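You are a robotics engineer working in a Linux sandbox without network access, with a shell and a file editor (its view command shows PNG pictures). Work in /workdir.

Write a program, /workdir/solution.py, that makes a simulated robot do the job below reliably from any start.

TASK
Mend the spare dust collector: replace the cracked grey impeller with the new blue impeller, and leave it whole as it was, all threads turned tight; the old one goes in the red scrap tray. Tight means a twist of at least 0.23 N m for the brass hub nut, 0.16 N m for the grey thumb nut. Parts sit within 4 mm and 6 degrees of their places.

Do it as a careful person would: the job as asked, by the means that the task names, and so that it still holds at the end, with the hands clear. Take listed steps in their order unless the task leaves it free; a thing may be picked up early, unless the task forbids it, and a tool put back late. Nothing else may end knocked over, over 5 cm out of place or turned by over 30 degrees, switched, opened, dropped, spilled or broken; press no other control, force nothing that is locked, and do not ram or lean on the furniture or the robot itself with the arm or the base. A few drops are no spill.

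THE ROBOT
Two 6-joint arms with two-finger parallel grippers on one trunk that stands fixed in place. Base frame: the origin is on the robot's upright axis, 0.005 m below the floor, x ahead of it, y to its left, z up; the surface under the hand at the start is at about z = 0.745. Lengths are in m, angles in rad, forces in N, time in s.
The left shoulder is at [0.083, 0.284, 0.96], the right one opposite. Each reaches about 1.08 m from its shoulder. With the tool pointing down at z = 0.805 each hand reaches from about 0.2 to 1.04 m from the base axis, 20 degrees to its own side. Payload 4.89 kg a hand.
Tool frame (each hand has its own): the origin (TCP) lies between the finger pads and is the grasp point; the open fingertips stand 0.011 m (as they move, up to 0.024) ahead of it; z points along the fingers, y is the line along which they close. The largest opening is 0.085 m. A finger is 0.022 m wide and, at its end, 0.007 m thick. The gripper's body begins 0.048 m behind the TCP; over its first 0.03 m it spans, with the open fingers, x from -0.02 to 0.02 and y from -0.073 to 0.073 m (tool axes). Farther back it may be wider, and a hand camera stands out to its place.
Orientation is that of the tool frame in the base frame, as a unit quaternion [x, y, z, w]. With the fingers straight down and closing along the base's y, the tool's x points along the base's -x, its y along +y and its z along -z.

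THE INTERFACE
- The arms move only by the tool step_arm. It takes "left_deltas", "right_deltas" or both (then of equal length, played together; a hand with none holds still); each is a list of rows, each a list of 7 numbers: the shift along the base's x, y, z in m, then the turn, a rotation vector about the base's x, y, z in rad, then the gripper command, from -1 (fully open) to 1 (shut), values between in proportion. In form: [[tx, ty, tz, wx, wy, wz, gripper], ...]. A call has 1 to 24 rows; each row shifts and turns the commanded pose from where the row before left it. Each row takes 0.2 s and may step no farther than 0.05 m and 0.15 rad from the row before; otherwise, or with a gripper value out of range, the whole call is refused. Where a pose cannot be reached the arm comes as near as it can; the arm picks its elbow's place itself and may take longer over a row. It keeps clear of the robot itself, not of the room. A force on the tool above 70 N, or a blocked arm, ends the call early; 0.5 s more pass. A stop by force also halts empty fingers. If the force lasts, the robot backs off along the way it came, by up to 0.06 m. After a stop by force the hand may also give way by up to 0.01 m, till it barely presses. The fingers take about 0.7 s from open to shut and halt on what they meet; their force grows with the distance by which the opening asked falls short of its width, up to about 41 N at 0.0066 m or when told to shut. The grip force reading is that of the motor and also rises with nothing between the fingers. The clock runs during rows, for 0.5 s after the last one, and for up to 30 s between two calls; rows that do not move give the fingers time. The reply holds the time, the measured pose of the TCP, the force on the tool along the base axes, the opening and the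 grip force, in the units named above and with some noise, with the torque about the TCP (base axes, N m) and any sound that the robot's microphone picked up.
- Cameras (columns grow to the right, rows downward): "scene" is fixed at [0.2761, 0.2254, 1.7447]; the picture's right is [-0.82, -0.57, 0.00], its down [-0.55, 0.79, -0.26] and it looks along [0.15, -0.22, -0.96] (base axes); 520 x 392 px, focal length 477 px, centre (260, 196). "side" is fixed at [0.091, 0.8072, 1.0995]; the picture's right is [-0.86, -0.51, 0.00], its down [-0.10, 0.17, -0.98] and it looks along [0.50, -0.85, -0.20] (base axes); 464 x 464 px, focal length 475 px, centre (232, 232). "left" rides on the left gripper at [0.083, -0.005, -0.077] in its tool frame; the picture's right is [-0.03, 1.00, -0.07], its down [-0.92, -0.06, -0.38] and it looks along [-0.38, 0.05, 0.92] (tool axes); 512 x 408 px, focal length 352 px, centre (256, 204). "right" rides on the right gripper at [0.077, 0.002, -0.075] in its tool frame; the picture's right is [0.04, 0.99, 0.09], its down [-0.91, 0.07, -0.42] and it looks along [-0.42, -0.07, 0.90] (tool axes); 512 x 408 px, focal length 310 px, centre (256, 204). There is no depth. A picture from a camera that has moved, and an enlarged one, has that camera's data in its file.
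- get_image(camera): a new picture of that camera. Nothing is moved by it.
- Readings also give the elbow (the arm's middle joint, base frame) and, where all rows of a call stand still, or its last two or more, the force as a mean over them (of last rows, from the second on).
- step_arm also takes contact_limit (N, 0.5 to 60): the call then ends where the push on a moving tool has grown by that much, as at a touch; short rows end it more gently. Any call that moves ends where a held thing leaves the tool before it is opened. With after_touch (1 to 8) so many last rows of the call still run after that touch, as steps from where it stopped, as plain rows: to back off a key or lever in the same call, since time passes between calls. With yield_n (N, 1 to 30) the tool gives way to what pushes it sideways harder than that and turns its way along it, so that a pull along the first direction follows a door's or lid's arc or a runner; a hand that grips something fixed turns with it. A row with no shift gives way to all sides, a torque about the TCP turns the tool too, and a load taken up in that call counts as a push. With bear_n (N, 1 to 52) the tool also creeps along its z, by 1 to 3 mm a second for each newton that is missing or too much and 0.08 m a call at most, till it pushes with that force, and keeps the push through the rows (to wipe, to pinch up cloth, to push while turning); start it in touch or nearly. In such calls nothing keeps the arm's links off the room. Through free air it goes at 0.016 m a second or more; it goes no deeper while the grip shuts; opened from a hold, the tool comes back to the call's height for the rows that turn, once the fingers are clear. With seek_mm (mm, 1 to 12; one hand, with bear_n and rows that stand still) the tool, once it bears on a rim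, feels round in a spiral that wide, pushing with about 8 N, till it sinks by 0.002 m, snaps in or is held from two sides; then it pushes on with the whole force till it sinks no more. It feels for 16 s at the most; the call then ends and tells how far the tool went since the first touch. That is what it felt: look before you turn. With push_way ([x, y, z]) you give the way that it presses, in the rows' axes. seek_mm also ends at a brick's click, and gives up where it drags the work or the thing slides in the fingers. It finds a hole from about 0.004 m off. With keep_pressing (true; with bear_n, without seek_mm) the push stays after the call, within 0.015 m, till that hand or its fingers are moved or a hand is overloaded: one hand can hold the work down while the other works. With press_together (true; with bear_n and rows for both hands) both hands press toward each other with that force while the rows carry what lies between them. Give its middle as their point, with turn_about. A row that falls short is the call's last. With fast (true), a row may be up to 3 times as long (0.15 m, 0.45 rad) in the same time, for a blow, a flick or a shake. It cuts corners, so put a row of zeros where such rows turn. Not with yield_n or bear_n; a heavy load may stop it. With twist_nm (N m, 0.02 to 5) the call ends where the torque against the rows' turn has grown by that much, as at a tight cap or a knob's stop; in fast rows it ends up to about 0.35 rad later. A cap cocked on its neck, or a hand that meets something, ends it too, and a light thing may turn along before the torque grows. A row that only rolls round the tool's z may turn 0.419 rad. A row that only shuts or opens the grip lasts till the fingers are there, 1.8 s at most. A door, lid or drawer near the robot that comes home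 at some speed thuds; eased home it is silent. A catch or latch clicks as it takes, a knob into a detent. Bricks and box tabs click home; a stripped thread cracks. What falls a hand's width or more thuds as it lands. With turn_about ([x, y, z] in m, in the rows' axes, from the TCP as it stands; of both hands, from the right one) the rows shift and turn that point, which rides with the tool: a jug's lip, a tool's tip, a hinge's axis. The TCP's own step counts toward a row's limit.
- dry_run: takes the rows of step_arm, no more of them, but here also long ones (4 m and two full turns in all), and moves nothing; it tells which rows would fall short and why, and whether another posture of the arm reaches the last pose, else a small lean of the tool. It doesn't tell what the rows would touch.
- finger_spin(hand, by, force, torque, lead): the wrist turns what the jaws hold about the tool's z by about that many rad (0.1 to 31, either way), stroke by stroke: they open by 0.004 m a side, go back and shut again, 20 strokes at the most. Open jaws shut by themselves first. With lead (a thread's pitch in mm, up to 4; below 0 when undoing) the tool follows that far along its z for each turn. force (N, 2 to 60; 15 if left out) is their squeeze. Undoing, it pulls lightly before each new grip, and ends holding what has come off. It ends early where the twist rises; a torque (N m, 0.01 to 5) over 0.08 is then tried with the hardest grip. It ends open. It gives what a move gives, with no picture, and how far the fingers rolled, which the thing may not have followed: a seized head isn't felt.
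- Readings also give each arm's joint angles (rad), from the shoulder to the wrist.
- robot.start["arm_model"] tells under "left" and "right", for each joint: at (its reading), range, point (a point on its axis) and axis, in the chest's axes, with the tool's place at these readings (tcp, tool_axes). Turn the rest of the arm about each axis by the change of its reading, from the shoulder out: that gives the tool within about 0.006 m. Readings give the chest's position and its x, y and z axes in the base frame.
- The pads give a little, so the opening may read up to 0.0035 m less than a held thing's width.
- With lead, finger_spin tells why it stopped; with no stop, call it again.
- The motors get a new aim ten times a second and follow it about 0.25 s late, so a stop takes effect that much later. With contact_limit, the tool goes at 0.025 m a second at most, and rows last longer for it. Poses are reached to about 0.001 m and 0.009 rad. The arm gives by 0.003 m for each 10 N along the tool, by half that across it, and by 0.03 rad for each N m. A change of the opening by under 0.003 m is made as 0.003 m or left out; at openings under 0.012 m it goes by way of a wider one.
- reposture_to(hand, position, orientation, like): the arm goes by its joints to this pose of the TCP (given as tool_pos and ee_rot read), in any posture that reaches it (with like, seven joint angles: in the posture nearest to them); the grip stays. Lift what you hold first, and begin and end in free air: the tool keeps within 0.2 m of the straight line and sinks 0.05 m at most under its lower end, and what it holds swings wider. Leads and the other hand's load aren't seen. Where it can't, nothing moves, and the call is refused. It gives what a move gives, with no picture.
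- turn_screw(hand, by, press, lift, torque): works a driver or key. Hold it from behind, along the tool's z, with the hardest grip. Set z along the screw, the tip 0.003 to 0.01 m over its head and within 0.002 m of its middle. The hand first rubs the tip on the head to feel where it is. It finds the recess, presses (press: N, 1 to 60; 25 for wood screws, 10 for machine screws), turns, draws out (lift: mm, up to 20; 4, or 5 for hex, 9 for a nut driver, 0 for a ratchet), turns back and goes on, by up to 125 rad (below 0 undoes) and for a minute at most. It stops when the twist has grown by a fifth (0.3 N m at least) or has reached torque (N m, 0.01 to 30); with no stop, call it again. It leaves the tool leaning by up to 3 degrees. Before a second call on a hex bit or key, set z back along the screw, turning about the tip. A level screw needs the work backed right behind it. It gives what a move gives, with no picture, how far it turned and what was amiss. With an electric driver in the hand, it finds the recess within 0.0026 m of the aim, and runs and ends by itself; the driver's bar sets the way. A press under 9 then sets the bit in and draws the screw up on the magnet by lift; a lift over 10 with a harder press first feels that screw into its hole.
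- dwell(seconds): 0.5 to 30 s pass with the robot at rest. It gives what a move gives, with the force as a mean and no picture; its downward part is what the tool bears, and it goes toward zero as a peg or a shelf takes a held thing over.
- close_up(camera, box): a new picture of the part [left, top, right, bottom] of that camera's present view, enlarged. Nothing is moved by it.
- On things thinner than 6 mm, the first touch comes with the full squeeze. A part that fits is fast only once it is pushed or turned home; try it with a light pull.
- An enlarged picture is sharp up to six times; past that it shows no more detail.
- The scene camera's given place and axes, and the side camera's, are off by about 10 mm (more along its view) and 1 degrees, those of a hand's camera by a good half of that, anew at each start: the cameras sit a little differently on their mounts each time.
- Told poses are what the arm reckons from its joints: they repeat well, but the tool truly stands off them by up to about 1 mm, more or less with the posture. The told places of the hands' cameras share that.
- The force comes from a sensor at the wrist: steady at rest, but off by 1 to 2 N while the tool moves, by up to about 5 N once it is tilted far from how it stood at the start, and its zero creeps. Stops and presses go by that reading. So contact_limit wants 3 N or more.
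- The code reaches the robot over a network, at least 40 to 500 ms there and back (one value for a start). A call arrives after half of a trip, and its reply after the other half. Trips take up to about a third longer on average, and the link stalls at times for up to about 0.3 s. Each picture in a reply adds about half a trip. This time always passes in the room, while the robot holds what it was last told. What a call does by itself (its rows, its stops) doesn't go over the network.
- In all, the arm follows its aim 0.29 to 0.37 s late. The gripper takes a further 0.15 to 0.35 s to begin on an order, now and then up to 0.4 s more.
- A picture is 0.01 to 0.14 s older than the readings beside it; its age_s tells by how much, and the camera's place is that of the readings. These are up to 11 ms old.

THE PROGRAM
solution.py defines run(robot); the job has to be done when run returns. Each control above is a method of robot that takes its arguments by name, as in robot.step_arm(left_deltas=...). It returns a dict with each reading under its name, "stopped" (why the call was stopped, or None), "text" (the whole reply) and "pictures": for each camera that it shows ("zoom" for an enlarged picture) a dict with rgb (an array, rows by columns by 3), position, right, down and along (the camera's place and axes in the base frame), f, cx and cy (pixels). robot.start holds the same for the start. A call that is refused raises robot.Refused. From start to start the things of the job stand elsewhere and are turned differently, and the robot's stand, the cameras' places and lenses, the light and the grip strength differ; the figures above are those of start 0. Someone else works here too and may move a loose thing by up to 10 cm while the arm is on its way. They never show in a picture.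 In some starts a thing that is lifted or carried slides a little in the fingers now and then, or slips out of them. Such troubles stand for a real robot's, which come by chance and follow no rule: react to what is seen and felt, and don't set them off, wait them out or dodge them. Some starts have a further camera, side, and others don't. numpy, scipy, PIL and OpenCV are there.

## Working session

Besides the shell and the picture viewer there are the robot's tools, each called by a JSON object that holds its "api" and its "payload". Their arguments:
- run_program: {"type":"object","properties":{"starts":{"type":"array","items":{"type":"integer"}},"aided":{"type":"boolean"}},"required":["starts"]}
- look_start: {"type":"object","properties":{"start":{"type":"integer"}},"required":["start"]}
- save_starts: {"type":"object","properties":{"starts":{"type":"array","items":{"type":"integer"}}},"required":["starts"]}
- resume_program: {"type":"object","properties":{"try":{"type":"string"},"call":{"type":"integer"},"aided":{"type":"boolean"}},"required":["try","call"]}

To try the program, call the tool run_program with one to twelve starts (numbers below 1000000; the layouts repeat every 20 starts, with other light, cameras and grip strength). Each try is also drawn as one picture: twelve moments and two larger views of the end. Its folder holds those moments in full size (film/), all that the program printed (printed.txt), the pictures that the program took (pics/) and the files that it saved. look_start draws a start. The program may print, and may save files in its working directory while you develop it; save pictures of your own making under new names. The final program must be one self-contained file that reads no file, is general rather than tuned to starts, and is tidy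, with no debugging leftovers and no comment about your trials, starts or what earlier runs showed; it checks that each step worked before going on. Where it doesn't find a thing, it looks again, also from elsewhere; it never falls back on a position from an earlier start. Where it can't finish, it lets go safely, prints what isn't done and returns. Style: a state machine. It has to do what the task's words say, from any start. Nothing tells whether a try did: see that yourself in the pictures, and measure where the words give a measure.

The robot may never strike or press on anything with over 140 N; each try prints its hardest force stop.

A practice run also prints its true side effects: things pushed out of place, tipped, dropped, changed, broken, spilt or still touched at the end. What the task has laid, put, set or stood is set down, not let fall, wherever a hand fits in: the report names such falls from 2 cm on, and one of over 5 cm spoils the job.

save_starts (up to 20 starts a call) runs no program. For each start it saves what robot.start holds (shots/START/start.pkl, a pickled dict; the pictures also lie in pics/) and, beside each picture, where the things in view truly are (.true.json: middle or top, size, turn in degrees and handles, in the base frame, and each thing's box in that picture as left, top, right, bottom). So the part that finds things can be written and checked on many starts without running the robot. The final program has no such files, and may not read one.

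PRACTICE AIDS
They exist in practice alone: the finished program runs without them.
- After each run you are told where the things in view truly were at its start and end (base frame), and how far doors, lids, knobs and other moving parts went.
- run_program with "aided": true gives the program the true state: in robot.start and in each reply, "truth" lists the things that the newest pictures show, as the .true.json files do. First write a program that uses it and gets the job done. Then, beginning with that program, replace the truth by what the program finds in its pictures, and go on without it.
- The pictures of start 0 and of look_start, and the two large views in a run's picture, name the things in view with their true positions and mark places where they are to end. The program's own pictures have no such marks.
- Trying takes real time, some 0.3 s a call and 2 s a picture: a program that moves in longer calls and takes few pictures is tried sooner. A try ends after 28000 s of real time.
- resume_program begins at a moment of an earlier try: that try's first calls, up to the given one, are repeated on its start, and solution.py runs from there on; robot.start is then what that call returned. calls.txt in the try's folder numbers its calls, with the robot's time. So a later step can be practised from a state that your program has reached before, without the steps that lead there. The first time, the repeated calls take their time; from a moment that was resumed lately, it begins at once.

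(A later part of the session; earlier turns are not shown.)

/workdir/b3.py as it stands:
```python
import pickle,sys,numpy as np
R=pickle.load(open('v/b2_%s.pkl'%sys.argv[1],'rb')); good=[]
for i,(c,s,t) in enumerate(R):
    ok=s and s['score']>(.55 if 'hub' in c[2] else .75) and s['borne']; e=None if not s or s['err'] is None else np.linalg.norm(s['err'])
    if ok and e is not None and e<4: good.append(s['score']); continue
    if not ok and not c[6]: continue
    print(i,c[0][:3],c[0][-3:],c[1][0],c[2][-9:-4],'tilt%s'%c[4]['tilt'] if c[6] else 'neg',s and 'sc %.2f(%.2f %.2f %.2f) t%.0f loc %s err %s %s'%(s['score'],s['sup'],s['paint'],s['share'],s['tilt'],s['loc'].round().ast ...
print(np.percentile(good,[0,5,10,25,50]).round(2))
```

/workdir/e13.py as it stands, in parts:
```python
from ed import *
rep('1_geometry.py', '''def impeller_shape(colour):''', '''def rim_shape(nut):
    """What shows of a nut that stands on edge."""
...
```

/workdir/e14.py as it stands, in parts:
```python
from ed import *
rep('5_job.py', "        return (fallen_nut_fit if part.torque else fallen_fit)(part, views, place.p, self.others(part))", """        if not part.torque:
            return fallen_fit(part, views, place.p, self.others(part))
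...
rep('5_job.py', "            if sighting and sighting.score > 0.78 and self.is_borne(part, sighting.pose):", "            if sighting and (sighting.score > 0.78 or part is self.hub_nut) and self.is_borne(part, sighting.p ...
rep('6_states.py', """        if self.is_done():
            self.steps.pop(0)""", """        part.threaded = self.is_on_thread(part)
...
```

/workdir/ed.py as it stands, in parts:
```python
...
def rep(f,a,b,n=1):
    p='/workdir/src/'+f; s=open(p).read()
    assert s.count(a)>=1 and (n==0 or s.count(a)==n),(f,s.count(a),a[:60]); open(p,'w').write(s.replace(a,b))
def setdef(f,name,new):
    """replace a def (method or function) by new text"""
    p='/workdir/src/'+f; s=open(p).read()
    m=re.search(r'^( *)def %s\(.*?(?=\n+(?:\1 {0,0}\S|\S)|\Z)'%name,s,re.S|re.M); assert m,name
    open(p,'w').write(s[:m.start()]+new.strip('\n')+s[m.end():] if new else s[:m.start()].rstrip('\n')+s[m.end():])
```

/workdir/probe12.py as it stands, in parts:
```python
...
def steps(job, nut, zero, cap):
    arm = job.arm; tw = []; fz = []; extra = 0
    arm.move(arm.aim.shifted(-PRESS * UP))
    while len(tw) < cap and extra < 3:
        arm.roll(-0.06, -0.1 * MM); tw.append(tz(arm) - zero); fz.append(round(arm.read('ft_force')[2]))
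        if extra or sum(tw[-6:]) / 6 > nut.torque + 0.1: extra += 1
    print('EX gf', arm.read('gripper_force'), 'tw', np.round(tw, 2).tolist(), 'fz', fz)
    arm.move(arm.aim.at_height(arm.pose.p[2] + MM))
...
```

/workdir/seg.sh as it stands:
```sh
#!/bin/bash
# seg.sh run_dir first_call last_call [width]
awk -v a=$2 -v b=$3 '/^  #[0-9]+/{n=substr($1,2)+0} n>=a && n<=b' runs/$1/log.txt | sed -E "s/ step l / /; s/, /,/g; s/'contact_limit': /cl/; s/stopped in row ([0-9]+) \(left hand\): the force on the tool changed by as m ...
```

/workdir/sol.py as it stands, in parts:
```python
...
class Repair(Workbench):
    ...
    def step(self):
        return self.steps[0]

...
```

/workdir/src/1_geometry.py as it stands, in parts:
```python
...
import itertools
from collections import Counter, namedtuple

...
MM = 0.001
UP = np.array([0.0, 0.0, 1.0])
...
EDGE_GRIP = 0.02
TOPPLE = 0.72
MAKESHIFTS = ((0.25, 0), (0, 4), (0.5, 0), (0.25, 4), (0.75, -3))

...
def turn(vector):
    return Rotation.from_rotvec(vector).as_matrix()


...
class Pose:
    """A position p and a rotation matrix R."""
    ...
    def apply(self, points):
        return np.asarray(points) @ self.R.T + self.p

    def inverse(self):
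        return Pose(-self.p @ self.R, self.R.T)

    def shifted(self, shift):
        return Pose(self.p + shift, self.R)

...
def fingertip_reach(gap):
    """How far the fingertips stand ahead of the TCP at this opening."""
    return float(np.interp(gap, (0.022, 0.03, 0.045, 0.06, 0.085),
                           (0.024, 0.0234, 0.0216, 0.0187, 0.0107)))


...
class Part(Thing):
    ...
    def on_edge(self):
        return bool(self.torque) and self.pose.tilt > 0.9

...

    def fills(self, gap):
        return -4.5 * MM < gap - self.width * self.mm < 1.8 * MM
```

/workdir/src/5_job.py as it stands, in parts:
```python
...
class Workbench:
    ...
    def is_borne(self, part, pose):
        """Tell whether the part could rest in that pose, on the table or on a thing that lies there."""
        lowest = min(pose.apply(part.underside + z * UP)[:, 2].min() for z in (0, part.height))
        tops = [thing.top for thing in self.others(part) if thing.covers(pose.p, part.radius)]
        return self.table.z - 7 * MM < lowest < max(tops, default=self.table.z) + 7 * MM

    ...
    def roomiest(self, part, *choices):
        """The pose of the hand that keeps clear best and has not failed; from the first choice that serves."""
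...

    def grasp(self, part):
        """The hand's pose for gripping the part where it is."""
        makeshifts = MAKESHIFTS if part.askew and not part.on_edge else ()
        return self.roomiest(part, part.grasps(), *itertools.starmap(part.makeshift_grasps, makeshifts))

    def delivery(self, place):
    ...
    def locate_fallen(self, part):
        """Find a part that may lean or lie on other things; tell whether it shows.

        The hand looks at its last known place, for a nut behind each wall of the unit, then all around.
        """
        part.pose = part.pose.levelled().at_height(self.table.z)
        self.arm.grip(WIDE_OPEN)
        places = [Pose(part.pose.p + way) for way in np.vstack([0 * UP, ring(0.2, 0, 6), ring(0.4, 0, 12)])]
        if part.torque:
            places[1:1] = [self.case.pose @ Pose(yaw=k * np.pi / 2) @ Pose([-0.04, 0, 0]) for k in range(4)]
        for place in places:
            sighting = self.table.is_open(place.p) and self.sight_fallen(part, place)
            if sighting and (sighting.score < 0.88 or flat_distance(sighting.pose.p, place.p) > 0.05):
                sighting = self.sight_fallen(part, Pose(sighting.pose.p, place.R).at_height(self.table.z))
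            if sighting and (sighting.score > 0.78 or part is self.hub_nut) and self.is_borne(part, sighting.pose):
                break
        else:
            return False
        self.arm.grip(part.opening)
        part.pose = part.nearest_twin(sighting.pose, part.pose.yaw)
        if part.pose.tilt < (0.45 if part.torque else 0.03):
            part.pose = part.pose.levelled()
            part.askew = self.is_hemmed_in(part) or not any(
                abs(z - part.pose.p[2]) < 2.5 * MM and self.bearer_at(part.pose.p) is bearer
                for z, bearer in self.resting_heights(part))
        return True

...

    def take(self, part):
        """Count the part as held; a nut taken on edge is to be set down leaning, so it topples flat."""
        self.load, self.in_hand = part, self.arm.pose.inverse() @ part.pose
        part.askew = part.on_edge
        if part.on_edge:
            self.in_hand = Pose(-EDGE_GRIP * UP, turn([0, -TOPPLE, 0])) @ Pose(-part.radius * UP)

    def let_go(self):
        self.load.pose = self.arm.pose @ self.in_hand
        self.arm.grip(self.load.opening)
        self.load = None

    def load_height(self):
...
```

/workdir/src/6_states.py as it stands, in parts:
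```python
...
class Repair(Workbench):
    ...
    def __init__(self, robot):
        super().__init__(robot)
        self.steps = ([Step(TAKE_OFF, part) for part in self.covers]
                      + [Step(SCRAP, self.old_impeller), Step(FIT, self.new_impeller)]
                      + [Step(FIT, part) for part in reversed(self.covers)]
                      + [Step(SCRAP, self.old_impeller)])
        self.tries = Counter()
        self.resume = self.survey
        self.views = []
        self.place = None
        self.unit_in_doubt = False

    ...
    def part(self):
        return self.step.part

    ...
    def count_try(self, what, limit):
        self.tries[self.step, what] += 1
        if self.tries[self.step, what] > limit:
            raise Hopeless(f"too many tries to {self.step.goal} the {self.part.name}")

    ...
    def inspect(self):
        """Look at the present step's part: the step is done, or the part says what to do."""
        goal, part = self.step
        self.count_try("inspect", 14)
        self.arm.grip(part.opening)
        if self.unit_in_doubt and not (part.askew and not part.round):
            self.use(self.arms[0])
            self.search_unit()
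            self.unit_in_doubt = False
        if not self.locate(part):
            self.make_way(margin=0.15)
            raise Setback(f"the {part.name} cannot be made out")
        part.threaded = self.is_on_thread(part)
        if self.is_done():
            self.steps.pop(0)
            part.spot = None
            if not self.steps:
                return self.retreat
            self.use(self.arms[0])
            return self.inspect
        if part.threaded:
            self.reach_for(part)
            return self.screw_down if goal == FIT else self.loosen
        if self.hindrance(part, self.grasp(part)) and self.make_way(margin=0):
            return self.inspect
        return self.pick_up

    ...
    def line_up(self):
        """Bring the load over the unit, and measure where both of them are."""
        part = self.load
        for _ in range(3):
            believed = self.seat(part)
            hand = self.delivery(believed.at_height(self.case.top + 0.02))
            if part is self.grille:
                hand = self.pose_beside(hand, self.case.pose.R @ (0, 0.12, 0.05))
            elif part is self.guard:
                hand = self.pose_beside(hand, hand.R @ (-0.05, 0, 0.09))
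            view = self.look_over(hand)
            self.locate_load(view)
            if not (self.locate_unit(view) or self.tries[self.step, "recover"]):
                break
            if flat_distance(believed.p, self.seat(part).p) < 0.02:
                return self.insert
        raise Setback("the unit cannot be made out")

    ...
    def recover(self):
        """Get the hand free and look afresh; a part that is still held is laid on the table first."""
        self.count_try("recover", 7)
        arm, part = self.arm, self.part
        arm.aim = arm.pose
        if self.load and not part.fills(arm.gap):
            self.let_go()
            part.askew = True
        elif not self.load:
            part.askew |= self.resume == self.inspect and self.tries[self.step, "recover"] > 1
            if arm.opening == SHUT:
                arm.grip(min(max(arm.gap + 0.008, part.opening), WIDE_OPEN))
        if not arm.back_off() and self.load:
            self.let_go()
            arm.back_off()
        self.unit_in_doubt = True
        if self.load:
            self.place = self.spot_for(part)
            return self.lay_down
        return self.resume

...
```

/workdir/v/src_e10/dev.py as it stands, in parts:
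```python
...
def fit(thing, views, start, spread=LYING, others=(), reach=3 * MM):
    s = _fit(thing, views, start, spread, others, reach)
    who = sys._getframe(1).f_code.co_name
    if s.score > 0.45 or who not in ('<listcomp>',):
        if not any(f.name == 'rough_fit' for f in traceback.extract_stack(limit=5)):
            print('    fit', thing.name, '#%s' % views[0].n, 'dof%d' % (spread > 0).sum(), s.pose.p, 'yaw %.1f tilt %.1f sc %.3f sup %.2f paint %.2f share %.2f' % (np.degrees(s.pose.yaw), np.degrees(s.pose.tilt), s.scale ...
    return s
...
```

```bash
cd /workdir && ./seg.sh 021_start166 590 600 200 | grep -v '^ T\| fit'; ./seg.sh 021_start166 648 654 200 | grep -v '^ T\| fit';  ./seg.sh 021_start166 698 712 200 | grep -v '^ T [^b]\| fit'; grep -a 'STATE\|Setb' runs/021_start166/log.txt | tail -32 | cut -c1-70
```

```text
  #590 1095 n2 d[0.0,0.0,0.0] w-0.00  [0.4799,0.1634,0.9331] y0.0 t0.2 F [-0.2,0.0,-0.2] T [-0.01,-0.03,-0.02] g 0.0851 0.0 
  #591 pic left
  #592 1101 n1 d[0.0,0.0,0.0] w0.00  [0.4799,0.1634,0.9331] y0.0 t0.2 F [-0.2,0.2,-0.5] T [-0.03,-0.02,-0.03] g 0.0341 0.0 
STATE pick_up take off hub nut t=1101 call=592 cpu=139
  #593 1104 n4 d[0.0,0.0,0.0] w1.64  [0.4798,0.1634,0.9329] y93.6 t0.2 F [-0.4,-0.1,-0.5] T [0.02,-0.05,-0.02] g 0.0341 0.1 
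  #594 1106 n5 d[3.9,90.6,-48.7] w0.19  [0.4836,0.2535,0.8846] y105.1 t28.8 F [0.9,0.4,-0.1] T [-0.05,0.12,-0.06] g 0.0341 0.0 
  #595 1110 n15 d[0.0,0.0,-68.5] w0.00 {cl5} [0.4839,0.2537,0.8164] y105.1 t28.6 F [0.3,1.0,-0.4] T [-0.17,0.06,-0.03] g 0.0341 0.0 
  #596 pic left
  #597 1112 n7 d[3.7,-13.4,-26.1] w0.00 {cl5} [0.4874,0.2405,0.7904] y105.2 t28.6 F [0.3,0.9,0.5] T [-0.09,0.08,-0.02] g 0.0341 0.1 
  #598 1113 n1 d[0.6,0.1,-0.2] w-0.00  [0.4883,0.2409,0.7903] y105.2 t28.6 F [0.6,0.4,0.0] T [-0.06,0.11,-0.02] g 0.0341 0.0 
  #599 1116 n6 d[2.5,-9.4,-17.8] w0.00 {cl3.0} [0.4908,0.2325,0.7744] y105.1 t28.6 F [0.5,0.7,-0.5] T [-0.11,0.05,0.01] g 0.0341 0.2 TOUCH 6
  #600 1118 n1 d[0.0,0.0,0.0] w0.00  [0.4906,0.2338,0.7794] y105.1 t28.7 F [-0.5,3.5,11.1] T [-0.09,-0.01,0.01] g 0.0 71.8 
Setback: the fingers did not close on the hub nut
STATE recover take off hub nut t=1118 call=600 cpu=140
  #648 1196 n4 d[0.0,0.0,0.0] w1.31  [0.475,0.1464,0.9332] y75.3 t0.1 F [0.0,0.5,-0.7] T [-0.06,-0.01,-0.06] g 0.0337 0.0 
  #649 1198 n8 d[19.9,117.8,-47.1] w0.24  [0.4955,0.264,0.8863] y90.2 t43.0 F [0.9,0.3,-0.6] T [-0.11,0.11,-0.04] g 0.0337 0.1 
  #650 1202 n17 d[0.0,0.0,-78.7] w-0.00 {cl5} [0.4954,0.2638,0.8078] y90.2 t43.0 F [1.1,1.0,-0.4] T [-0.17,0.14,-0.06] g 0.0337 0.1 
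  #651 pic left
  #652 1205 n7 d[0.3,-19.8,-21.8] w0.00 {cl5} [0.4955,0.2445,0.786] y90.2 t43.0 F [1.2,1.1,-0.5] T [-0.18,0.17,-0.07] g 0.0337 0.0 
  #653 1207 n6 d[0.0,-13.8,-14.8] w0.00 {cl3.0} [0.4952,0.2363,0.7767] y90.2 t43.0 F [1.3,1.0,-1.0] T [-0.22,0.18,-0.08] g 0.0337 0.2 TOUCH 6
Setback: the fingers met something above the hub nut
STATE recover take off hub nut t=1207 call=653 cpu=150
  #654 1210 n11 d[-0.3,27.3,29.3] w0.00 {cl6} [0.4959,0.2636,0.807] y90.2 t43.0 F [1.0,0.7,-0.8] T [-0.18,0.14,-0.05] g 0.0337 0.0 
STATE inspect take off hub nut t=1210 call=654 cpu=150
  #698 1278 n4 d[0.0,-140.0,0.0] w-0.31  [0.4755,0.1452,0.934] y0.2 t0.2 F [-0.5,-0.3,-0.6] T [0.02,-0.07,-0.04] g 0.0851 0.0 
  #699 1279 n2 d[0.0,0.0,0.0] w-0.00  [0.4756,0.1457,0.9339] y0.3 t0.1 F [0.0,-0.1,-0.6] T [0.01,0.0,-0.03] g 0.0851 0.1 
  #700 pic left
  #701 1285 n1 d[0.0,0.0,0.0] w0.00  [0.4756,0.1457,0.9339] y0.3 t0.1 F [-0.3,-0.1,-0.7] T [0.01,-0.04,-0.04] g 0.0332 0.2 
STATE pick_up take off hub nut t=1285 call=701 cpu=161
  #702 1288 n4 d[0.0,0.0,0.0] w-1.50  [0.4756,0.1457,0.934] y-85.8 t0.2 F [-0.4,0.8,-0.5] T [-0.14,-0.05,-0.04] g 0.0332 0.1 
  #703 1290 n4 d[14.0,89.2,-52.1] w0.19  [0.4893,0.2348,0.8825] y-74.7 t14.2 F [0.4,0.3,-0.7] T [-0.08,0.05,-0.01] g 0.0332 0.0 
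  #704 1293 n13 d[0.0,0.0,-59.7] w-0.00 {cl5} [0.4892,0.2345,0.8221] y-74.7 t14.2 F [0.2,0.5,0.3] T [-0.08,0.05,0.02] g 0.0332 0.0 
  #705 pic left
  #706 1296 n7 d[2.3,-6.1,-28.8] w0.00 {cl5} [0.4918,0.2282,0.7928] y-74.7 t14.2 F [-0.2,0.4,0.1] T [-0.06,-0.01,0.01] g 0.0332 0.1 
  #707 1298 n6 d[1.3,-4.8,-19.6] w0.00 {cl3.0} [0.4927,0.2242,0.7735] y-74.7 t14.2 F [-0.1,0.2,-0.2] T [-0.06,0.0,0.01] g 0.0332 0.0 
  #708 1300 n1 d[0.0,0.0,0.0] w0.00  [0.4927,0.2242,0.7735] y-74.7 t14.2 F [-0.4,0.4,0.1] T [-0.1,-0.03,0.01] g 0.0229 81.6 
  #709 1303 n11 d[0.0,0.0,40.0] w0.00 {cl7} [0.4929,0.2244,0.8126] y-74.7 t14.2 F [0.0,0.2,-0.7] T [-0.06,0.01,-0.01] g 0.0229 82.0 
STATE lay_down take off hub nut t=1303 call=709 cpu=162
  #710 1304 n2 d[0.0,0.0,69.9] w0.00  [0.4926,0.2244,0.8827] y-74.7 t14.2 F [0.1,0.4,-0.7] T [-0.1,0.02,-0.02] g 0.0229 82.3 
  #711 1307 n9 d[146.3,-112.0,0.0] w1.14  [0.6397,0.1123,0.8822] y-9.2 t14.3 F [-0.5,0.4,-0.7] T [-0.08,-0.08,-0.02] g 0.0229 82.1 
  #712 1312 n22 d[0.0,0.0,-108.7] w-0.00 {cl5} [0.6397,0.1126,0.7754] y-9.2 t14.3 F [-1.0,0.3,-0.2] T [-0.05,-0.11,-0.03] g 0.0229 81.8 
STATE scrap scrap cracked impeller t=1346 call=733 cpu=162
STATE lay_down scrap cracked impeller t=1353 call=737 cpu=162
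STATE inspect scrap cracked impeller t=1363 call=740 cpu=162
STATE inspect take off hub nut t=1364 call=742 cpu=162
STATE inspect scrap cracked impeller t=1370 call=746 cpu=162
STATE inspect fit blue impeller t=1376 call=750 cpu=162
STATE pick_up fit blue impeller t=1381 call=754 cpu=162
STATE line_up fit blue impeller t=1397 call=763 cpu=163
STATE insert fit blue impeller t=1402 call=767 cpu=163
STATE inspect fit blue impeller t=1419 call=776 cpu=163
STATE inspect fit hub nut t=1421 call=778 cpu=163
STATE pick_up fit hub nut t=1430 call=783 cpu=164
Setback: the AWKWARD DROP of fit hub nut
STATE recover fit hub nut t=1451 call=795 cpu=164
STATE inspect fit hub nut t=1456 call=797 cpu=164
STATE inspect take off blue impeller t=1480 call=813 cpu=169
STATE pick_up take off blue impeller t=1486 call=818 cpu=170
STATE lay_down take off blue impeller t=1503 call=827 cpu=171
STATE inspect take off blue impeller t=1516 call=832 cpu=171
STATE inspect take off hub nut t=1518 call=834 cpu=171
STATE pick_up take off hub nut t=1537 call=846 cpu=176
Setback: the fingers met something above the hub nut
STATE recover take off hub nut t=1553 call=853 cpu=177
STATE inspect take off hub nut t=1556 call=854 cpu=177
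STATE pick_up take off hub nut t=1583 call=872 cpu=182
Setback: the hand met something on its way down
STATE recover take off hub nut t=1593 call=877 cpu=182
STATE inspect take off hub nut t=1596 call=878 cpu=182
STATE pick_up take off hub nut t=1621 call=895 cpu=187
Setback: the hand met something on its way down
STATE recover take off hub nut t=1631 call=900 cpu=188
STATE retreat take off hub nut t=1631 call=900 cpu=188
```

```bash
cd /workdir && cat > e15.py <<'E'
from ed import *
rep('5_job.py', "            if sighting and (sighting.score > 0.78 or part is self.hub_nut) and self.is_borne(part, sighting.pose):", "            if sighting and sighting.score > needed and self.is_borne(part, sighting.pose):")
rep('5_job.py', """        for place in places:
            sighting = self.table""", """        needed = 0.62 if "brass" in part.shape.paint else 0.78
        for place in places:
            sighting = self.table""")
rep('5_job.py', "if part.pose.tilt < (0.45 if part.torque else 0.03):", "if part.pose.tilt < 0.03:")
setdef('1_geometry.py', 'grasps', '''
    def grasps(self, by_faces=False):
        """The poses of the hand that grip the part where it is; a nut on edge by its rim or its faces."""
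        if self.on_edge:
            x, y, _ = self.pose.R[:, 2]
            point = self.pose.apply(self.height / 2 * UP) + EDGE_GRIP * UP
            return [Pose(point, yaw=np.arctan2(y, x) + np.pi * (half + by_faces / 2)) for half in (0, 1)]
        return [self.pose @ self.grip @ turned for turned in self.turns]
''')
setdef('1_geometry.py', 'makeshift_grasps', '''
    def makeshift_grasps(self):
        """Choices of grasps for a tight place: the hand leans, and its fingertips stand some mm aside."""
        pivot = Pose((EDGE_GRIP if self.on_edge else fingertip_reach(self.width * self.mm)) * UP)
        for by_faces, (lean, aside) in itertools.product({False, self.on_edge}, MAKESHIFTS):
            rise = (not self.on_edge) * (8 + aside) * np.sin(lean) * MM * UP
            yield [hand @ pivot.inverse() @ Pose(rise, turn([0, side * lean, 0]))
                   @ pivot.shifted((side * aside * MM, 0, 0))
                   for hand in self.grasps(by_faces) for side in (-1, 1)]
''')
setdef('1_geometry.py', 'fills', '''
    def fills(self, gap):
        widths = (self.width, self.shape.height) if self.on_edge else (self.width,)
        return any(-4.5 * MM < gap - width * self.mm < 1.8 * MM for width in widths)
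''')
rep('1_geometry.py', "MAKESHIFTS = ((0.25, 0), (0, 4), (0.5, 0), (0.25, 4), (0.75, -3))", "MAKESHIFTS = ((0, 0), (0.25, 0), (0, 4), (0.25, 4), (0.5, 0), (0.75, -3))")
rep('1_geometry.py', "return bool(self.torque) and self.pose.tilt > 0.9", "return bool(self.torque and self.pose.tilt > 0.9)")
setdef('5_job.py', 'grasp', '''
    def grasp(self, part):
        """The hand's pose for gripping the part where it is."""
        return self.roomiest(part, *(part.makeshift_grasps() if part.askew else [part.grasps()]))
''')
setdef('5_job.py', 'take', '''
    def take(self, part):
        """Count the part as held; a nut on edge, held by its rim, is to be set down so that it topples flat."""
        hand, pose = self.arm.pose, part.pose
        part.askew = part.on_edge
        if part.on_edge:
            by_rim = abs(hand.R[:, 1] @ pose.R[:, 2]) < 0.7
            topple = by_rim * (TOPPLE if hand.R[2, 0] < -0.1 else -TOPPLE)
            middle = Pose(pose.apply(part.height / 2 * UP), yaw=hand.yaw)
            pose = middle @ Pose(R=turn([0, topple, 0])) @ Pose(-part.radius * UP)
        self.load, self.in_hand = part, hand.inverse() @ pose
''')
rep('1_geometry.py', "from collections import Counter, namedtuple", "from collections import Counter, defaultdict, namedtuple")
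rep('6_states.py', "self.tries = Counter()", "self.tries = defaultdict(Counter)")
rep('6_states.py', "self.tries[self.step, what]", "self.tries[self.step][what]", 2)
rep('6_states.py', 'self.tries[self.step, "recover"]', 'self.tries[self.step]["recover"]', 2)
rep('6_states.py', "            self.steps.pop(0)\n", "            del self.tries[self.steps.pop(0)]\n")
rep('6_states.py', 'count_try("inspect", 14)', 'count_try("inspect", 18)')
rep('6_states.py', 'count_try("recover", 7)', 'count_try("recover", 10)')
E
python3 e15.py && ./build.sh dev && grep -n "tries" src/*.py && python3 t28.py
```

```text
src/6_states.py:16:        self.tries = defaultdict(Counter)
src/6_states.py:43:        self.tries[self.step][what] += 1
src/6_states.py:44:        if self.tries[self.step][what] > limit:
src/6_states.py:45:            raise Hopeless(f"too many tries to {self.step.goal} the {self.part.name}")
src/6_states.py:124:            del self.tries[self.steps.pop(0)]
src/6_states.py:232:            if not (self.locate_unit(view) or self.tries[self.step]["recover"]):
src/6_states.py:382:            part.askew |= self.resume == self.inspect and self.tries[self.step]["recover"] > 1
124 hub nut True ['yaw 99 lean -29 hind 1 (0.4s)', 'yaw 99 lean -29 hind 1 (0.4s)']
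128 first thumb nut True ['yaw 3 lean 14 hind 0 (0.6s)', 'yaw 3 lean 14 hind 0 (0.5s)']
127 hub nut True ['yaw -1 lean -29 hind 23 (0.5s)', 'yaw -1 lean -43 hind 5 (0.5s)']
129 hub nut True ['yaw -146 lean -14 hind 38 (0.5s)', 'yaw -131 lean -43 hind 20 (0.5s)']
132 hub nut True ['yaw -0 lean 0 hind 24 (0.4s)', 'yaw 30 lean -29 hind 0 (0.4s)']
133 hub nut True ['yaw 19 lean 0 hind 9 (0.5s)', 'yaw 4 lean 14 hind 0 (0.4s)']
135 filter False ['yaw -66 lean 14 hind 0 (0.1s)', 'yaw -66 lean 14 hind 0 (0.0s)']
```

```bash
cd /workdir && python3 - <<'E'
from ed import *
rep('1_geometry.py', "itertools.product({False, self.on_edge}, MAKESHIFTS)", "itertools.product(range(1 + self.on_edge), MAKESHIFTS)")
rep('dev.py', "if s.score > 0.45 or who not in ('<listcomp>',):", "if s.score > 0.45 or len(views) == 1 and who not in ('<listcomp>', 'fallen_fit'):")
E
./build.sh dev
```

```text
(no output)
```

{"api": "run_program", "payload": {"starts": [162,163,164,165,166,167,168,169,170,171,172,173], "aided": true}}

```text
start 162: the program ran to its end; ended at 488 s after 264 calls; force stops 0; side effects: none; picture: runs/022_start162/film.png
truly, at the start (base frame, m): spare dust collector case middle [0.518, 0.125, 0.785], turned -99.0 degrees; blue impeller middle [0.493, -0.042, 0.743], turned 65.0 degrees; fan guard middle [0.518, 0.125, 0.805], turned -99.0 degrees; pleated filter cassette middle [0.518, 0.125, 0.816], turned -99.0 degrees; padded grille middle [0.518, 0.125, 0.827], turned -99.0 degrees; grey thumb nut middle [0.53, 0.198, 0.834], turned -99.0 degrees; grey thumb nut middle [0.506, 0.052, 0.834], turned -99.0 degrees; red scrap tray top [0.603, -0.236, 0.737], turned 72.0 degrees; small spray bottle middle [0.663, 0.571, 0.845], turned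 -168.0 degrees; red scrap tray middle [0.603, -0.236, 0.747], turned -108.0 degrees; leaflet middle [0.787, 0.178, 0.87], turned -93.0 degrees; polish remover bottle middle [0.924, 0.522, 0.801], turned -21.0 degrees
truly, at the end (base frame, m): 
AWKWARD DROP of take off first thumb nut
AWKWARD DROP of take off second thumb nut
Giving up: there is no room on the table for the grille

start 163: the program ran to its end; ended at 1121 s after 605 calls; force stops 0; side effects: none; picture: runs/022_start163/film.png
truly, at the start (base frame, m): spare dust collector case middle [0.477, 0.14, 0.79], turned -131.0 degrees; blue impeller middle [0.367, -0.085, 0.748], turned -42.0 degrees; fan guard middle [0.477, 0.14, 0.81], turned -131.0 degrees; pleated filter cassette middle [0.477, 0.14, 0.82], turned -131.0 degrees; padded grille middle [0.477, 0.14, 0.832], turned -131.0 degrees; grey thumb nut middle [0.525, 0.196, 0.838], turned -131.0 degrees; grey thumb nut middle [0.429, 0.085, 0.838], turned -131.0 degrees; red scrap tray top [0.54, -0.189, 0.742], turned 94.0 degrees; bag of cotton pads middle [0.566, 0.427, 0.838], turned 168.0 degrees; leaflet middle [0.759, 0.069, 0.874], turned -89.0 degrees; red scrap tray middle [0.54, -0.189, 0.754], turned -86.0 degrees; dusting brush middle [0.799, 0.404, 0.798], turned -46.0 degrees
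truly, at the end (base frame, m): spare dust collector case middle [0.477, 0.14, 0.79], turned -131.0 degrees; blue impeller middle [0.367, -0.085, 0.748], turned -42.0 degrees; fan guard middle [0.72, 0.512, 0.744], turned -131.0 degrees; pleated filter cassette middle [0.319, 0.22, 0.746], turned -131.0 degrees; padded grille middle [0.409, 0.381, 0.757], turned -131.0 degrees; brass hub nut middle [0.384, 0.18, 0.743], turned 171.0 degrees; grey thumb nut middle [0.568, 0.29, 0.744], turned 69.0 degrees; grey thumb nut middle [0.329, 0.031, 0.744], turned -91.0 degrees; cracked grey impeller middle [0.475, 0.138, 0.771], turned -131.0 degrees; red scrap tray top [0.54, -0.189, 0.742], turned 94.0 degrees; polish remover bottle middle [0.477, -0.474, 0.806], turned -23.0 degrees
AWKWARD DROP of take off first thumb nut
AWKWARD DROP of take off second thumb nut
AWKWARD DROP of take off hub nut
fingers met something above the hub nut
fingers met something above the hub nut
hand met something on its way down
hand met something on its way down
hand met something on its way down
hand met something on its way down
hand met something on its way down
hand met something on its way down
hand met something on its way down
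hand met something on its way down
Giving up: too many tries to take off the hub nut

start 164: the program ran to its end; ended at 1668 s after 962 calls; force stops 0; side effects: none; picture: runs/022_start164/film.png
truly, at the start (base frame, m): spare dust collector case middle [0.561, 0.111, 0.784], turned -45.0 degrees; blue impeller middle [0.438, -0.217, 0.741], turned -104.0 degrees; fan guard middle [0.561, 0.111, 0.805], turned -45.0 degrees; pleated filter cassette middle [0.561, 0.111, 0.816], turned -45.0 degrees; padded grille middle [0.561, 0.111, 0.827], turned -45.0 degrees; grey thumb nut middle [0.508, 0.165, 0.834], turned -45.0 degrees; grey thumb nut middle [0.614, 0.057, 0.834], turned -45.0 degrees; red scrap tray top [0.618, -0.194, 0.735], turned 96.0 degrees; red scrap tray middle [0.618, -0.194, 0.746], turned -84.0 degrees; leaflet middle [0.88, -0.05, 0.871], turned -82.0 degrees; small spray bottle middle [0.728, -0.425, 0.843], turned 178.0 degrees
truly, at the end (base frame, m): spare dust collector case middle [0.557, 0.112, 0.784], turned -44.0 degrees; blue impeller middle [0.6, 0.417, 0.741], turned -117.0 degrees; fan guard middle [0.72, 0.28, 0.737], turned -45.0 degrees; pleated filter cassette middle [0.441, -0.01, 0.739], turned -46.0 degrees; padded grille middle [0.46, 0.31, 0.751], turned -45.0 degrees; brass hub nut middle [0.539, 0.047, 0.754], turned 2.0 degrees; grey thumb nut middle [0.681, -0.01, 0.737], turned -49.0 degrees; grey thumb nut middle [0.37, 0.11, 0.737], turned -155.0 degrees; cracked grey impeller middle [0.614, -0.195, 0.745], turned -63.0 degrees; red scrap tray top [0.618, -0.194, 0.735], turned 96.0 degrees
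AWKWARD DROP of take off first thumb nut
AWKWARD DROP of take off second thumb nut
AWKWARD DROP of take off hub nut
blue impeller is no longer where it was
AWKWARD DROP of fit hub nut
AWKWARD DROP of fit hub nut
fingers met something above the hub nut
hand met something on its way down
hand met something on its way down
hand met something on its way down
hub nut is no longer where it was
hand met something on its way down
hand met something on its way down
hand met something on its way down
hand met something on its way down
hand met something on its way down
hand met something on its way down
Giving up: too many tries to take off the hub nut

start 165: the program ran to its end; ended at 2032 s after 1118 calls; force stops 0; side effects: none; picture: runs/022_start165/film.png
truly, at the start (base frame, m): spare dust collector case middle [0.437, 0.123, 0.786], turned -66.0 degrees; blue impeller middle [0.347, -0.1, 0.742], turned 5.0 degrees; fan guard middle [0.437, 0.123, 0.806], turned -66.0 degrees; pleated filter cassette middle [0.437, 0.123, 0.818], turned -66.0 degrees; padded grille middle [0.437, 0.123, 0.829], turned -66.0 degrees; grey thumb nut middle [0.406, 0.193, 0.837], turned -66.0 degrees; grey thumb nut middle [0.468, 0.052, 0.837], turned -66.0 degrees; red scrap tray top [0.497, -0.24, 0.735], turned 91.0 degrees; hand gel pump bottle middle [0.472, 0.473, 0.833], turned -1.0 degrees; dusting brush middle [0.744, -0.308, 0.791], turned -13.0 degrees; red scrap tray middle [0.497, -0.24, 0.747], turned -89.0 degrees; leaflet middle [0.699, 0.132, 0.874], turned -88.0 degrees
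truly, at the end (base frame, m): spare dust collector case middle [0.441, 0.123, 0.786], turned -68.0 degrees; blue impeller middle [0.334, -0.091, 0.742], turned 5.0 degrees; fan guard middle [0.65, 0.56, 0.737], turned -66.0 degrees; pleated filter cassette middle [0.49, -0.051, 0.74], turned -66.0 degrees; padded grille middle [0.39, 0.31, 0.751], turned -67.0 degrees; brass hub nut middle [0.507, 0.094, 0.755], turned 115.0 degrees; grey thumb nut middle [0.289, 0.08, 0.737], turned -58.0 degrees; grey thumb nut middle [0.29, 0.01, 0.737], turned -54.0 degrees; cracked grey impeller middle [0.499, -0.243, 0.746], turned -72.0 degrees; red scrap tray top [0.497, -0.24, 0.735], turned 91.0 degrees; hand gel pump bottle middle [0.472, 0.473, 0.833], turned -1.0 degrees
AWKWARD DROP of take off first thumb nut
AWKWARD DROP of take off second thumb nut
AWKWARD DROP of take off hub nut
AWKWARD DROP of fit hub nut
AWKWARD DROP of fit hub nut
hand met something on its way down
hand met something on its way down
hand met something on its way down
hand met something on its way down
hand met something on its way down
hand met something on its way down
hand met something on its way down
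hand met something on its way down
hand met something on its way down
hand met something on its way down
hand met something on its way down
Giving up: too many tries to take off the hub nut

start 166: the program ran to its end; ended at 2052 s after 1076 calls; force stops 0; side effects: dc filter was dropped, not set down; picture: runs/022_start166/film.png
truly, at the start (base frame, m): spare dust collector case middle [0.498, 0.276, 0.786], turned -70.0 degrees; blue impeller middle [0.533, 0.042, 0.744], turned 143.0 degrees; fan guard middle [0.498, 0.276, 0.806], turned -70.0 degrees; pleated filter cassette middle [0.498, 0.276, 0.817], turned -70.0 degrees; padded grille middle [0.498, 0.276, 0.828], turned -70.0 degrees; grey thumb nut middle [0.472, 0.346, 0.835], turned -70.0 degrees; grey thumb nut middle [0.523, 0.206, 0.835], turned -70.0 degrees; red scrap tray top [0.544, -0.192, 0.737], turned 94.0 degrees; red scrap tray middle [0.544, -0.192, 0.748], turned -86.0 degrees; leaflet middle [0.834, 0.1, 0.86], turned -86.0 degrees
truly, at the end (base frame, m): spare dust collector case middle [0.497, 0.28, 0.786], turned -70.0 degrees; blue impeller middle [0.589, 0.09, 0.744], turned 146.0 degrees; fan guard middle [0.421, 0.501, 0.739], turned -70.0 degrees; pleated filter cassette middle [0.379, 0.023, 0.742], turned -71.0 degrees; padded grille middle [0.691, 0.411, 0.753], turned -70.0 degrees; brass hub nut middle [0.512, 0.343, 0.75], turned 92.0 degrees; grey thumb nut middle [0.361, 0.219, 0.739], turned 98.0 degrees; grey thumb nut middle [0.371, 0.151, 0.739], turned -59.0 degrees; cracked grey impeller middle [0.543, -0.195, 0.747], turned -69.0 degrees; red scrap tray top [0.544, -0.192, 0.737], turned 94.0 degrees; small spray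 bottle middle [0.503, -0.48, 0.845], turned 169.0 degrees
AWKWARD DROP of take off first thumb nut
AWKWARD DROP of take off second thumb nut
stopped in row 7 (left hand): the held thing left the tool; the commanded pose i
stopped in row 9 (left hand): the held thing left the tool; the commanded pose i
AWKWARD DROP of fit hub nut
AWKWARD DROP of fit hub nut
fingers met something above the hub nut
fingers met something above the hub nut
fingers met something above the hub nut
hand met something on its way down
fingers met something above the hub nut
fingers met something above the hub nut
hand met something on its way down
fingers met something above the hub nut
fingers met something above the hub nut
fingers met something above the hub nut
fingers met something above the hub nut
Giving up: too many tries to take off the hub nut

start 167: the program ran to its end; ended at 2130 s after 1132 calls; force stops 0; side effects: none; picture: runs/022_start167/film.png
truly, at the start (base frame, m): spare dust collector case middle [0.603, 0.147, 0.799], turned -125.0 degrees; blue impeller middle [0.486, -0.26, 0.754], turned 10.0 degrees; fan guard middle [0.603, 0.147, 0.82], turned -125.0 degrees; pleated filter cassette middle [0.603, 0.147, 0.831], turned -125.0 degrees; padded grille middle [0.603, 0.147, 0.843], turned -125.0 degrees; grey thumb nut middle [0.648, 0.21, 0.85], turned -125.0 degrees; grey thumb nut middle [0.559, 0.083, 0.85], turned -125.0 degrees; red scrap tray top [0.669, -0.241, 0.748], turned 80.0 degrees; red scrap tray middle [0.669, -0.241, 0.759], turned -100.0 degrees; leaflet middle [0.883, -0.035, 0.884], turned -89.0 degrees
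truly, at the end (base frame, m): 
AWKWARD DROP of take off first thumb nut
AWKWARD DROP of take off second thumb nut
second thumb nut is no longer where it was
AWKWARD DROP of take off hub nut
hub nut cannot be made out
hub nut cannot be made out
hub nut cannot be made out
hub nut cannot be made out
hub nut cannot be made out
hub nut cannot be made out
hub nut cannot be made out
hub nut cannot be made out
hub nut cannot be made out
hub nut cannot be made out
hub nut cannot be made out
Giving up: too many tries to take off the hub nut

start 168: the program ran to its end; ended at 2474 s after 1378 calls; force stops 0; side effects: none; picture: runs/022_start168/film.png
truly, at the start (base frame, m): spare dust collector case middle [0.474, 0.152, 0.793], turned -87.0 degrees; blue impeller middle [0.5, -0.027, 0.75], turned 104.0 degrees; fan guard middle [0.474, 0.152, 0.814], turned -87.0 degrees; pleated filter cassette middle [0.474, 0.152, 0.825], turned -87.0 degrees; padded grille middle [0.474, 0.152, 0.837], turned -87.0 degrees; grey thumb nut middle [0.471, 0.229, 0.844], turned -87.0 degrees; grey thumb nut middle [0.478, 0.076, 0.844], turned -87.0 degrees; red scrap tray top [0.481, -0.298, 0.743], turned 112.0 degrees; small spray bottle middle [0.553, 0.43, 0.851], turned -94.0 degrees; leaflet middle [0.787, -0.084, 0.872], turned -84.0 degrees; hand gel pump bottle middle [0.698, 0.293, 0.841], turned -117.0 degrees; red scrap tray middle [0.481, -0.298, 0.753], turned -68.0 degrees
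truly, at the end (base frame, m): 
AWKWARD DROP of take off first thumb nut
first thumb nut is no longer where it was
first thumb nut did not come to rest where it should
first thumb nut did not come to rest where it should
first thumb nut did not come to rest where it should
AWKWARD DROP of take off second thumb nut
AWKWARD DROP of take off hub nut
fingers met something above the hub nut
fingers met something above the hub nut
hand met something on its way down
fingers met something above the hub nut
fingers met something above the hub nut
fingers met something above the hub nut
AWKWARD DROP of fit hub nut
AWKWARD DROP of fit hub nut
hand met something on its way down
hand met something on its way down
hand met something on its way down
hand met something on its way down
hand met something on its way down
hand met something on its way down
hand met something on its way down
hand met something on its way down
hand met something on its way down
hand met something on its way down
hand met something on its way down
Giving up: too many tries to take off the hub nut

start 169: the program ran to its end; ended at 1534 s after 886 calls; force stops 0; side effects: none; picture: runs/022_start169/film.png
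truly, at the start (base frame, m): spare dust collector case middle [0.424, 0.166, 0.786], turned -71.0 degrees; blue impeller middle [0.377, -0.069, 0.743], turned -142.0 degrees; fan guard middle [0.424, 0.166, 0.807], turned -71.0 degrees; pleated filter cassette middle [0.424, 0.166, 0.818], turned -71.0 degrees; padded grille middle [0.424, 0.166, 0.829], turned -71.0 degrees; grey thumb nut middle [0.4, 0.237, 0.836], turned -71.0 degrees; grey thumb nut middle [0.448, 0.094, 0.836], turned -71.0 degrees; red scrap tray top [0.564, -0.205, 0.736], turned 102.0 degrees; bag of cotton pads middle [0.658, 0.538, 0.832], turned 173.0 degrees; red scrap tray middle [0.564, -0.205, 0.747], turned -78.0 degrees; leaflet middle [0.779, 0.159, 0.863], turned -70.0 degrees
truly, at the end (base frame, m): spare dust collector case middle [0.423, 0.166, 0.786], turned -71.0 degrees; blue impeller middle [0.421, 0.165, 0.766], turned -144.0 degrees; fan guard middle [0.58, 0.01, 0.739], turned -72.0 degrees; pleated filter cassette middle [0.37, 0.559, 0.741], turned -71.0 degrees; padded grille middle [0.42, 0.38, 0.753], turned -71.0 degrees; brass hub nut middle [0.423, 0.166, 0.783], turned 48.0 degrees; grey thumb nut middle [0.31, 0.029, 0.739], turned 110.0 degrees; grey thumb nut middle [0.445, 0.04, 0.739], turned -47.0 degrees; cracked grey impeller middle [0.567, -0.207, 0.747], turned -59.0 degrees; red scrap tray top [0.564, -0.205, 0.736], turned 102.0 degrees
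AWKWARD DROP of take off first thumb nut
AWKWARD DROP of take off second thumb nut
AWKWARD DROP of take off hub nut
AWKWARD DROP of fit hub nut
AWKWARD DROP of fit hub nut
The dust collector is mended.

start 170: the program ran to its end; ended at 1310 s after 759 calls; force stops 0; side effects: none; picture: runs/022_start170/film.png
truly, at the start (base frame, m): spare dust collector case middle [0.517, 0.214, 0.802], turned -143.0 degrees; blue impeller middle [0.348, -0.059, 0.76], turned -166.0 degrees; fan guard middle [0.517, 0.214, 0.822], turned -143.0 degrees; pleated filter cassette middle [0.517, 0.214, 0.833], turned -143.0 degrees; padded grille middle [0.517, 0.214, 0.844], turned -143.0 degrees; grey thumb nut middle [0.576, 0.259, 0.851], turned -143.0 degrees; grey thumb nut middle [0.457, 0.169, 0.851], turned -143.0 degrees; red scrap tray top [0.56, -0.147, 0.754], turned 43.0 degrees; hand gel pump bottle middle [0.553, 0.475, 0.852], turned -97.0 degrees; bag of cotton pads middle [0.632, 0.622, 0.849], turned -102.0 degrees; dusting brush middle [0.74, 0.528, 0.81], turned 141.0 degrees; leaflet middle [0.758, 0.181, 0.882], turned -95.0 degrees; red scrap tray middle [0.56, -0.147, 0.765], turned -137.0 degrees
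truly, at the end (base frame, m): spare dust collector case middle [0.52, 0.217, 0.802], turned -143.0 degrees; blue impeller middle [0.518, 0.219, 0.783], turned 145.0 degrees; fan guard middle [0.399, -0.239, 0.756], turned -144.0 degrees; pleated filter cassette middle [0.37, 0.12, 0.758], turned -144.0 degrees; padded grille middle [0.42, 0.39, 0.769], turned -143.0 degrees; brass hub nut middle [0.52, 0.217, 0.799], turned -132.0 degrees; grey thumb nut middle [0.491, 0.029, 0.756], turned 158.0 degrees; grey thumb nut middle [0.56, 0.03, 0.756], turned 50.0 degrees; cracked grey impeller middle [0.559, -0.15, 0.764], turned -103.0 degrees; red scrap tray top [0.56, -0.147, 0.754], turned 43.0 degrees; hand gel pump bottle middle [0.553, 0.475, 0.852], turned -97.0 degrees
AWKWARD DROP of take off first thumb nut
AWKWARD DROP of take off second thumb nut
AWKWARD DROP of take off hub nut
AWKWARD DROP of fit hub nut
AWKWARD DROP of fit hub nut
The dust collector is mended.

start 171: the program ran to its end; ended at 1600 s after 892 calls; force stops 0; side effects: none; picture: runs/022_start171/film.png
truly, at the start (base frame, m): spare dust collector case middle [0.459, 0.318, 0.799], turned -35.0 degrees; blue impeller middle [0.41, 0.052, 0.755], turned -50.0 degrees; fan guard middle [0.459, 0.318, 0.82], turned -35.0 degrees; pleated filter cassette middle [0.459, 0.318, 0.831], turned -35.0 degrees; padded grille middle [0.459, 0.318, 0.843], turned -35.0 degrees; grey thumb nut middle [0.396, 0.363, 0.85], turned -35.0 degrees; grey thumb nut middle [0.523, 0.273, 0.85], turned -35.0 degrees; red scrap tray top [0.506, -0.146, 0.747], turned 119.0 degrees; small spray bottle middle [0.471, 0.629, 0.856], turned 58.0 degrees; leaflet middle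 [0.724, 0.006, 0.867], turned -88.0 degrees; red scrap tray middle [0.506, -0.146, 0.758], turned -61.0 degrees
truly, at the end (base frame, m): 
AWKWARD DROP of take off first thumb nut
AWKWARD DROP of take off second thumb nut
AWKWARD DROP of take off hub nut
AWKWARD DROP of fit hub nut
AWKWARD DROP of fit hub nut
fingers met something above the hub nut
hand met something on its way down
hand met something on its way down
hand met something on its way down
hand met something on its way down
hand met something on its way down
hand met something on its way down
hand met something on its way down
hand met something on its way down
hand met something on its way down
hand met something on its way down
Giving up: too many tries to take off the hub nut

start 172: the program ran to its end; ended at 1634 s after 873 calls; force stops 0; side effects: none; picture: runs/022_start172/film.png
truly, at the start (base frame, m): spare dust collector case middle [0.538, 0.224, 0.795], turned -90.0 degrees; blue impeller middle [0.424, 0.043, 0.753], turned 107.0 degrees; fan guard middle [0.538, 0.224, 0.815], turned -90.0 degrees; pleated filter cassette middle [0.538, 0.224, 0.825], turned -90.0 degrees; padded grille middle [0.538, 0.224, 0.836], turned -90.0 degrees; grey thumb nut middle [0.538, 0.297, 0.843], turned -90.0 degrees; grey thumb nut middle [0.537, 0.151, 0.843], turned -90.0 degrees; red scrap tray top [0.387, -0.156, 0.747], turned 94.0 degrees; red scrap tray middle [0.387, -0.156, 0.758], turned -86.0 degrees; leaflet middle [0.805, 0.111, 0.87], turned -103.0 degrees; polish remover bottle middle [0.7, 0.512, 0.811], turned 164.0 degrees
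truly, at the end (base frame, m): spare dust collector case middle [0.535, 0.224, 0.795], turned -91.0 degrees; blue impeller middle [0.537, 0.226, 0.776], turned 53.0 degrees; fan guard middle [0.47, 0.651, 0.749], turned -91.0 degrees; pleated filter cassette middle [0.57, 0.04, 0.751], turned -90.0 degrees; padded grille middle [0.541, 0.44, 0.762], turned -90.0 degrees; brass hub nut middle [0.535, 0.224, 0.792], turned -152.0 degrees; grey thumb nut middle [0.391, 0.22, 0.749], turned -155.0 degrees; grey thumb nut middle [0.391, 0.29, 0.749], turned 64.0 degrees; cracked grey impeller middle [0.387, -0.16, 0.757], turned -69.0 degrees; red scrap tray top [0.387, -0.156, 0.747], turned 94.0 degrees
AWKWARD DROP of take off first thumb nut
AWKWARD DROP of take off second thumb nut
AWKWARD DROP of take off hub nut
AWKWARD DROP of fit hub nut
AWKWARD DROP of fit hub nut
The dust collector is mended.

start 173: the program ran to its end; ended at 1502 s after 778 calls; force stops 0; side effects: none; picture: runs/022_start173/film.png
truly, at the start (base frame, m): spare dust collector case middle [0.546, 0.069, 0.802], turned -70.0 degrees; blue impeller middle [0.366, 0.079, 0.758], turned -170.0 degrees; fan guard middle [0.546, 0.069, 0.823], turned -70.0 degrees; pleated filter cassette middle [0.546, 0.069, 0.834], turned -70.0 degrees; padded grille middle [0.546, 0.069, 0.846], turned -70.0 degrees; grey thumb nut middle [0.52, 0.141, 0.853], turned -70.0 degrees; grey thumb nut middle [0.572, -0.004, 0.853], turned -70.0 degrees; red scrap tray top [0.493, -0.142, 0.751], turned 100.0 degrees; red scrap tray middle [0.493, -0.142, 0.762], turned -80.0 degrees; polish remover bottle middle [0.581, 0.276, 0.816], turned -72.0 degrees; leaflet middle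 [0.795, 0.136, 0.88], turned -83.0 degrees
truly, at the end (base frame, m): spare dust collector case middle [0.546, 0.069, 0.802], turned -70.0 degrees; blue impeller middle [0.366, 0.079, 0.758], turned -170.0 degrees; fan guard middle [0.411, 0.521, 0.754], turned -70.0 degrees; pleated filter cassette middle [0.69, -0.199, 0.756], turned -70.0 degrees; padded grille middle [0.42, 0.29, 0.768], turned -70.0 degrees; brass hub nut middle [0.608, 0.042, 0.765], turned -82.0 degrees; grey thumb nut middle [0.361, -0.04, 0.754], turned 19.0 degrees; grey thumb nut middle [0.351, -0.11, 0.754], turned 46.0 degrees; cracked grey impeller middle [0.582, 0.387, 0.758], turned -70.0 degrees; red scrap tray top [0.493, -0.142, 0.751], turned 100.0 degrees
AWKWARD DROP of take off first thumb nut
AWKWARD DROP of take off second thumb nut
fingers met something above the second thumb nut
fingers met something above the second thumb nut
AWKWARD DROP of take off hub nut
hand met something on its way down
fingers met something above the hub nut
fingers met something above the hub nut
hand met something on its way down
hand met something on its way down
hand met something on its way down
hand met something on its way down
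hand met something on its way down
hand met something on its way down
hand met something on its way down
Giving up: too many tries to take off the hub nut
```

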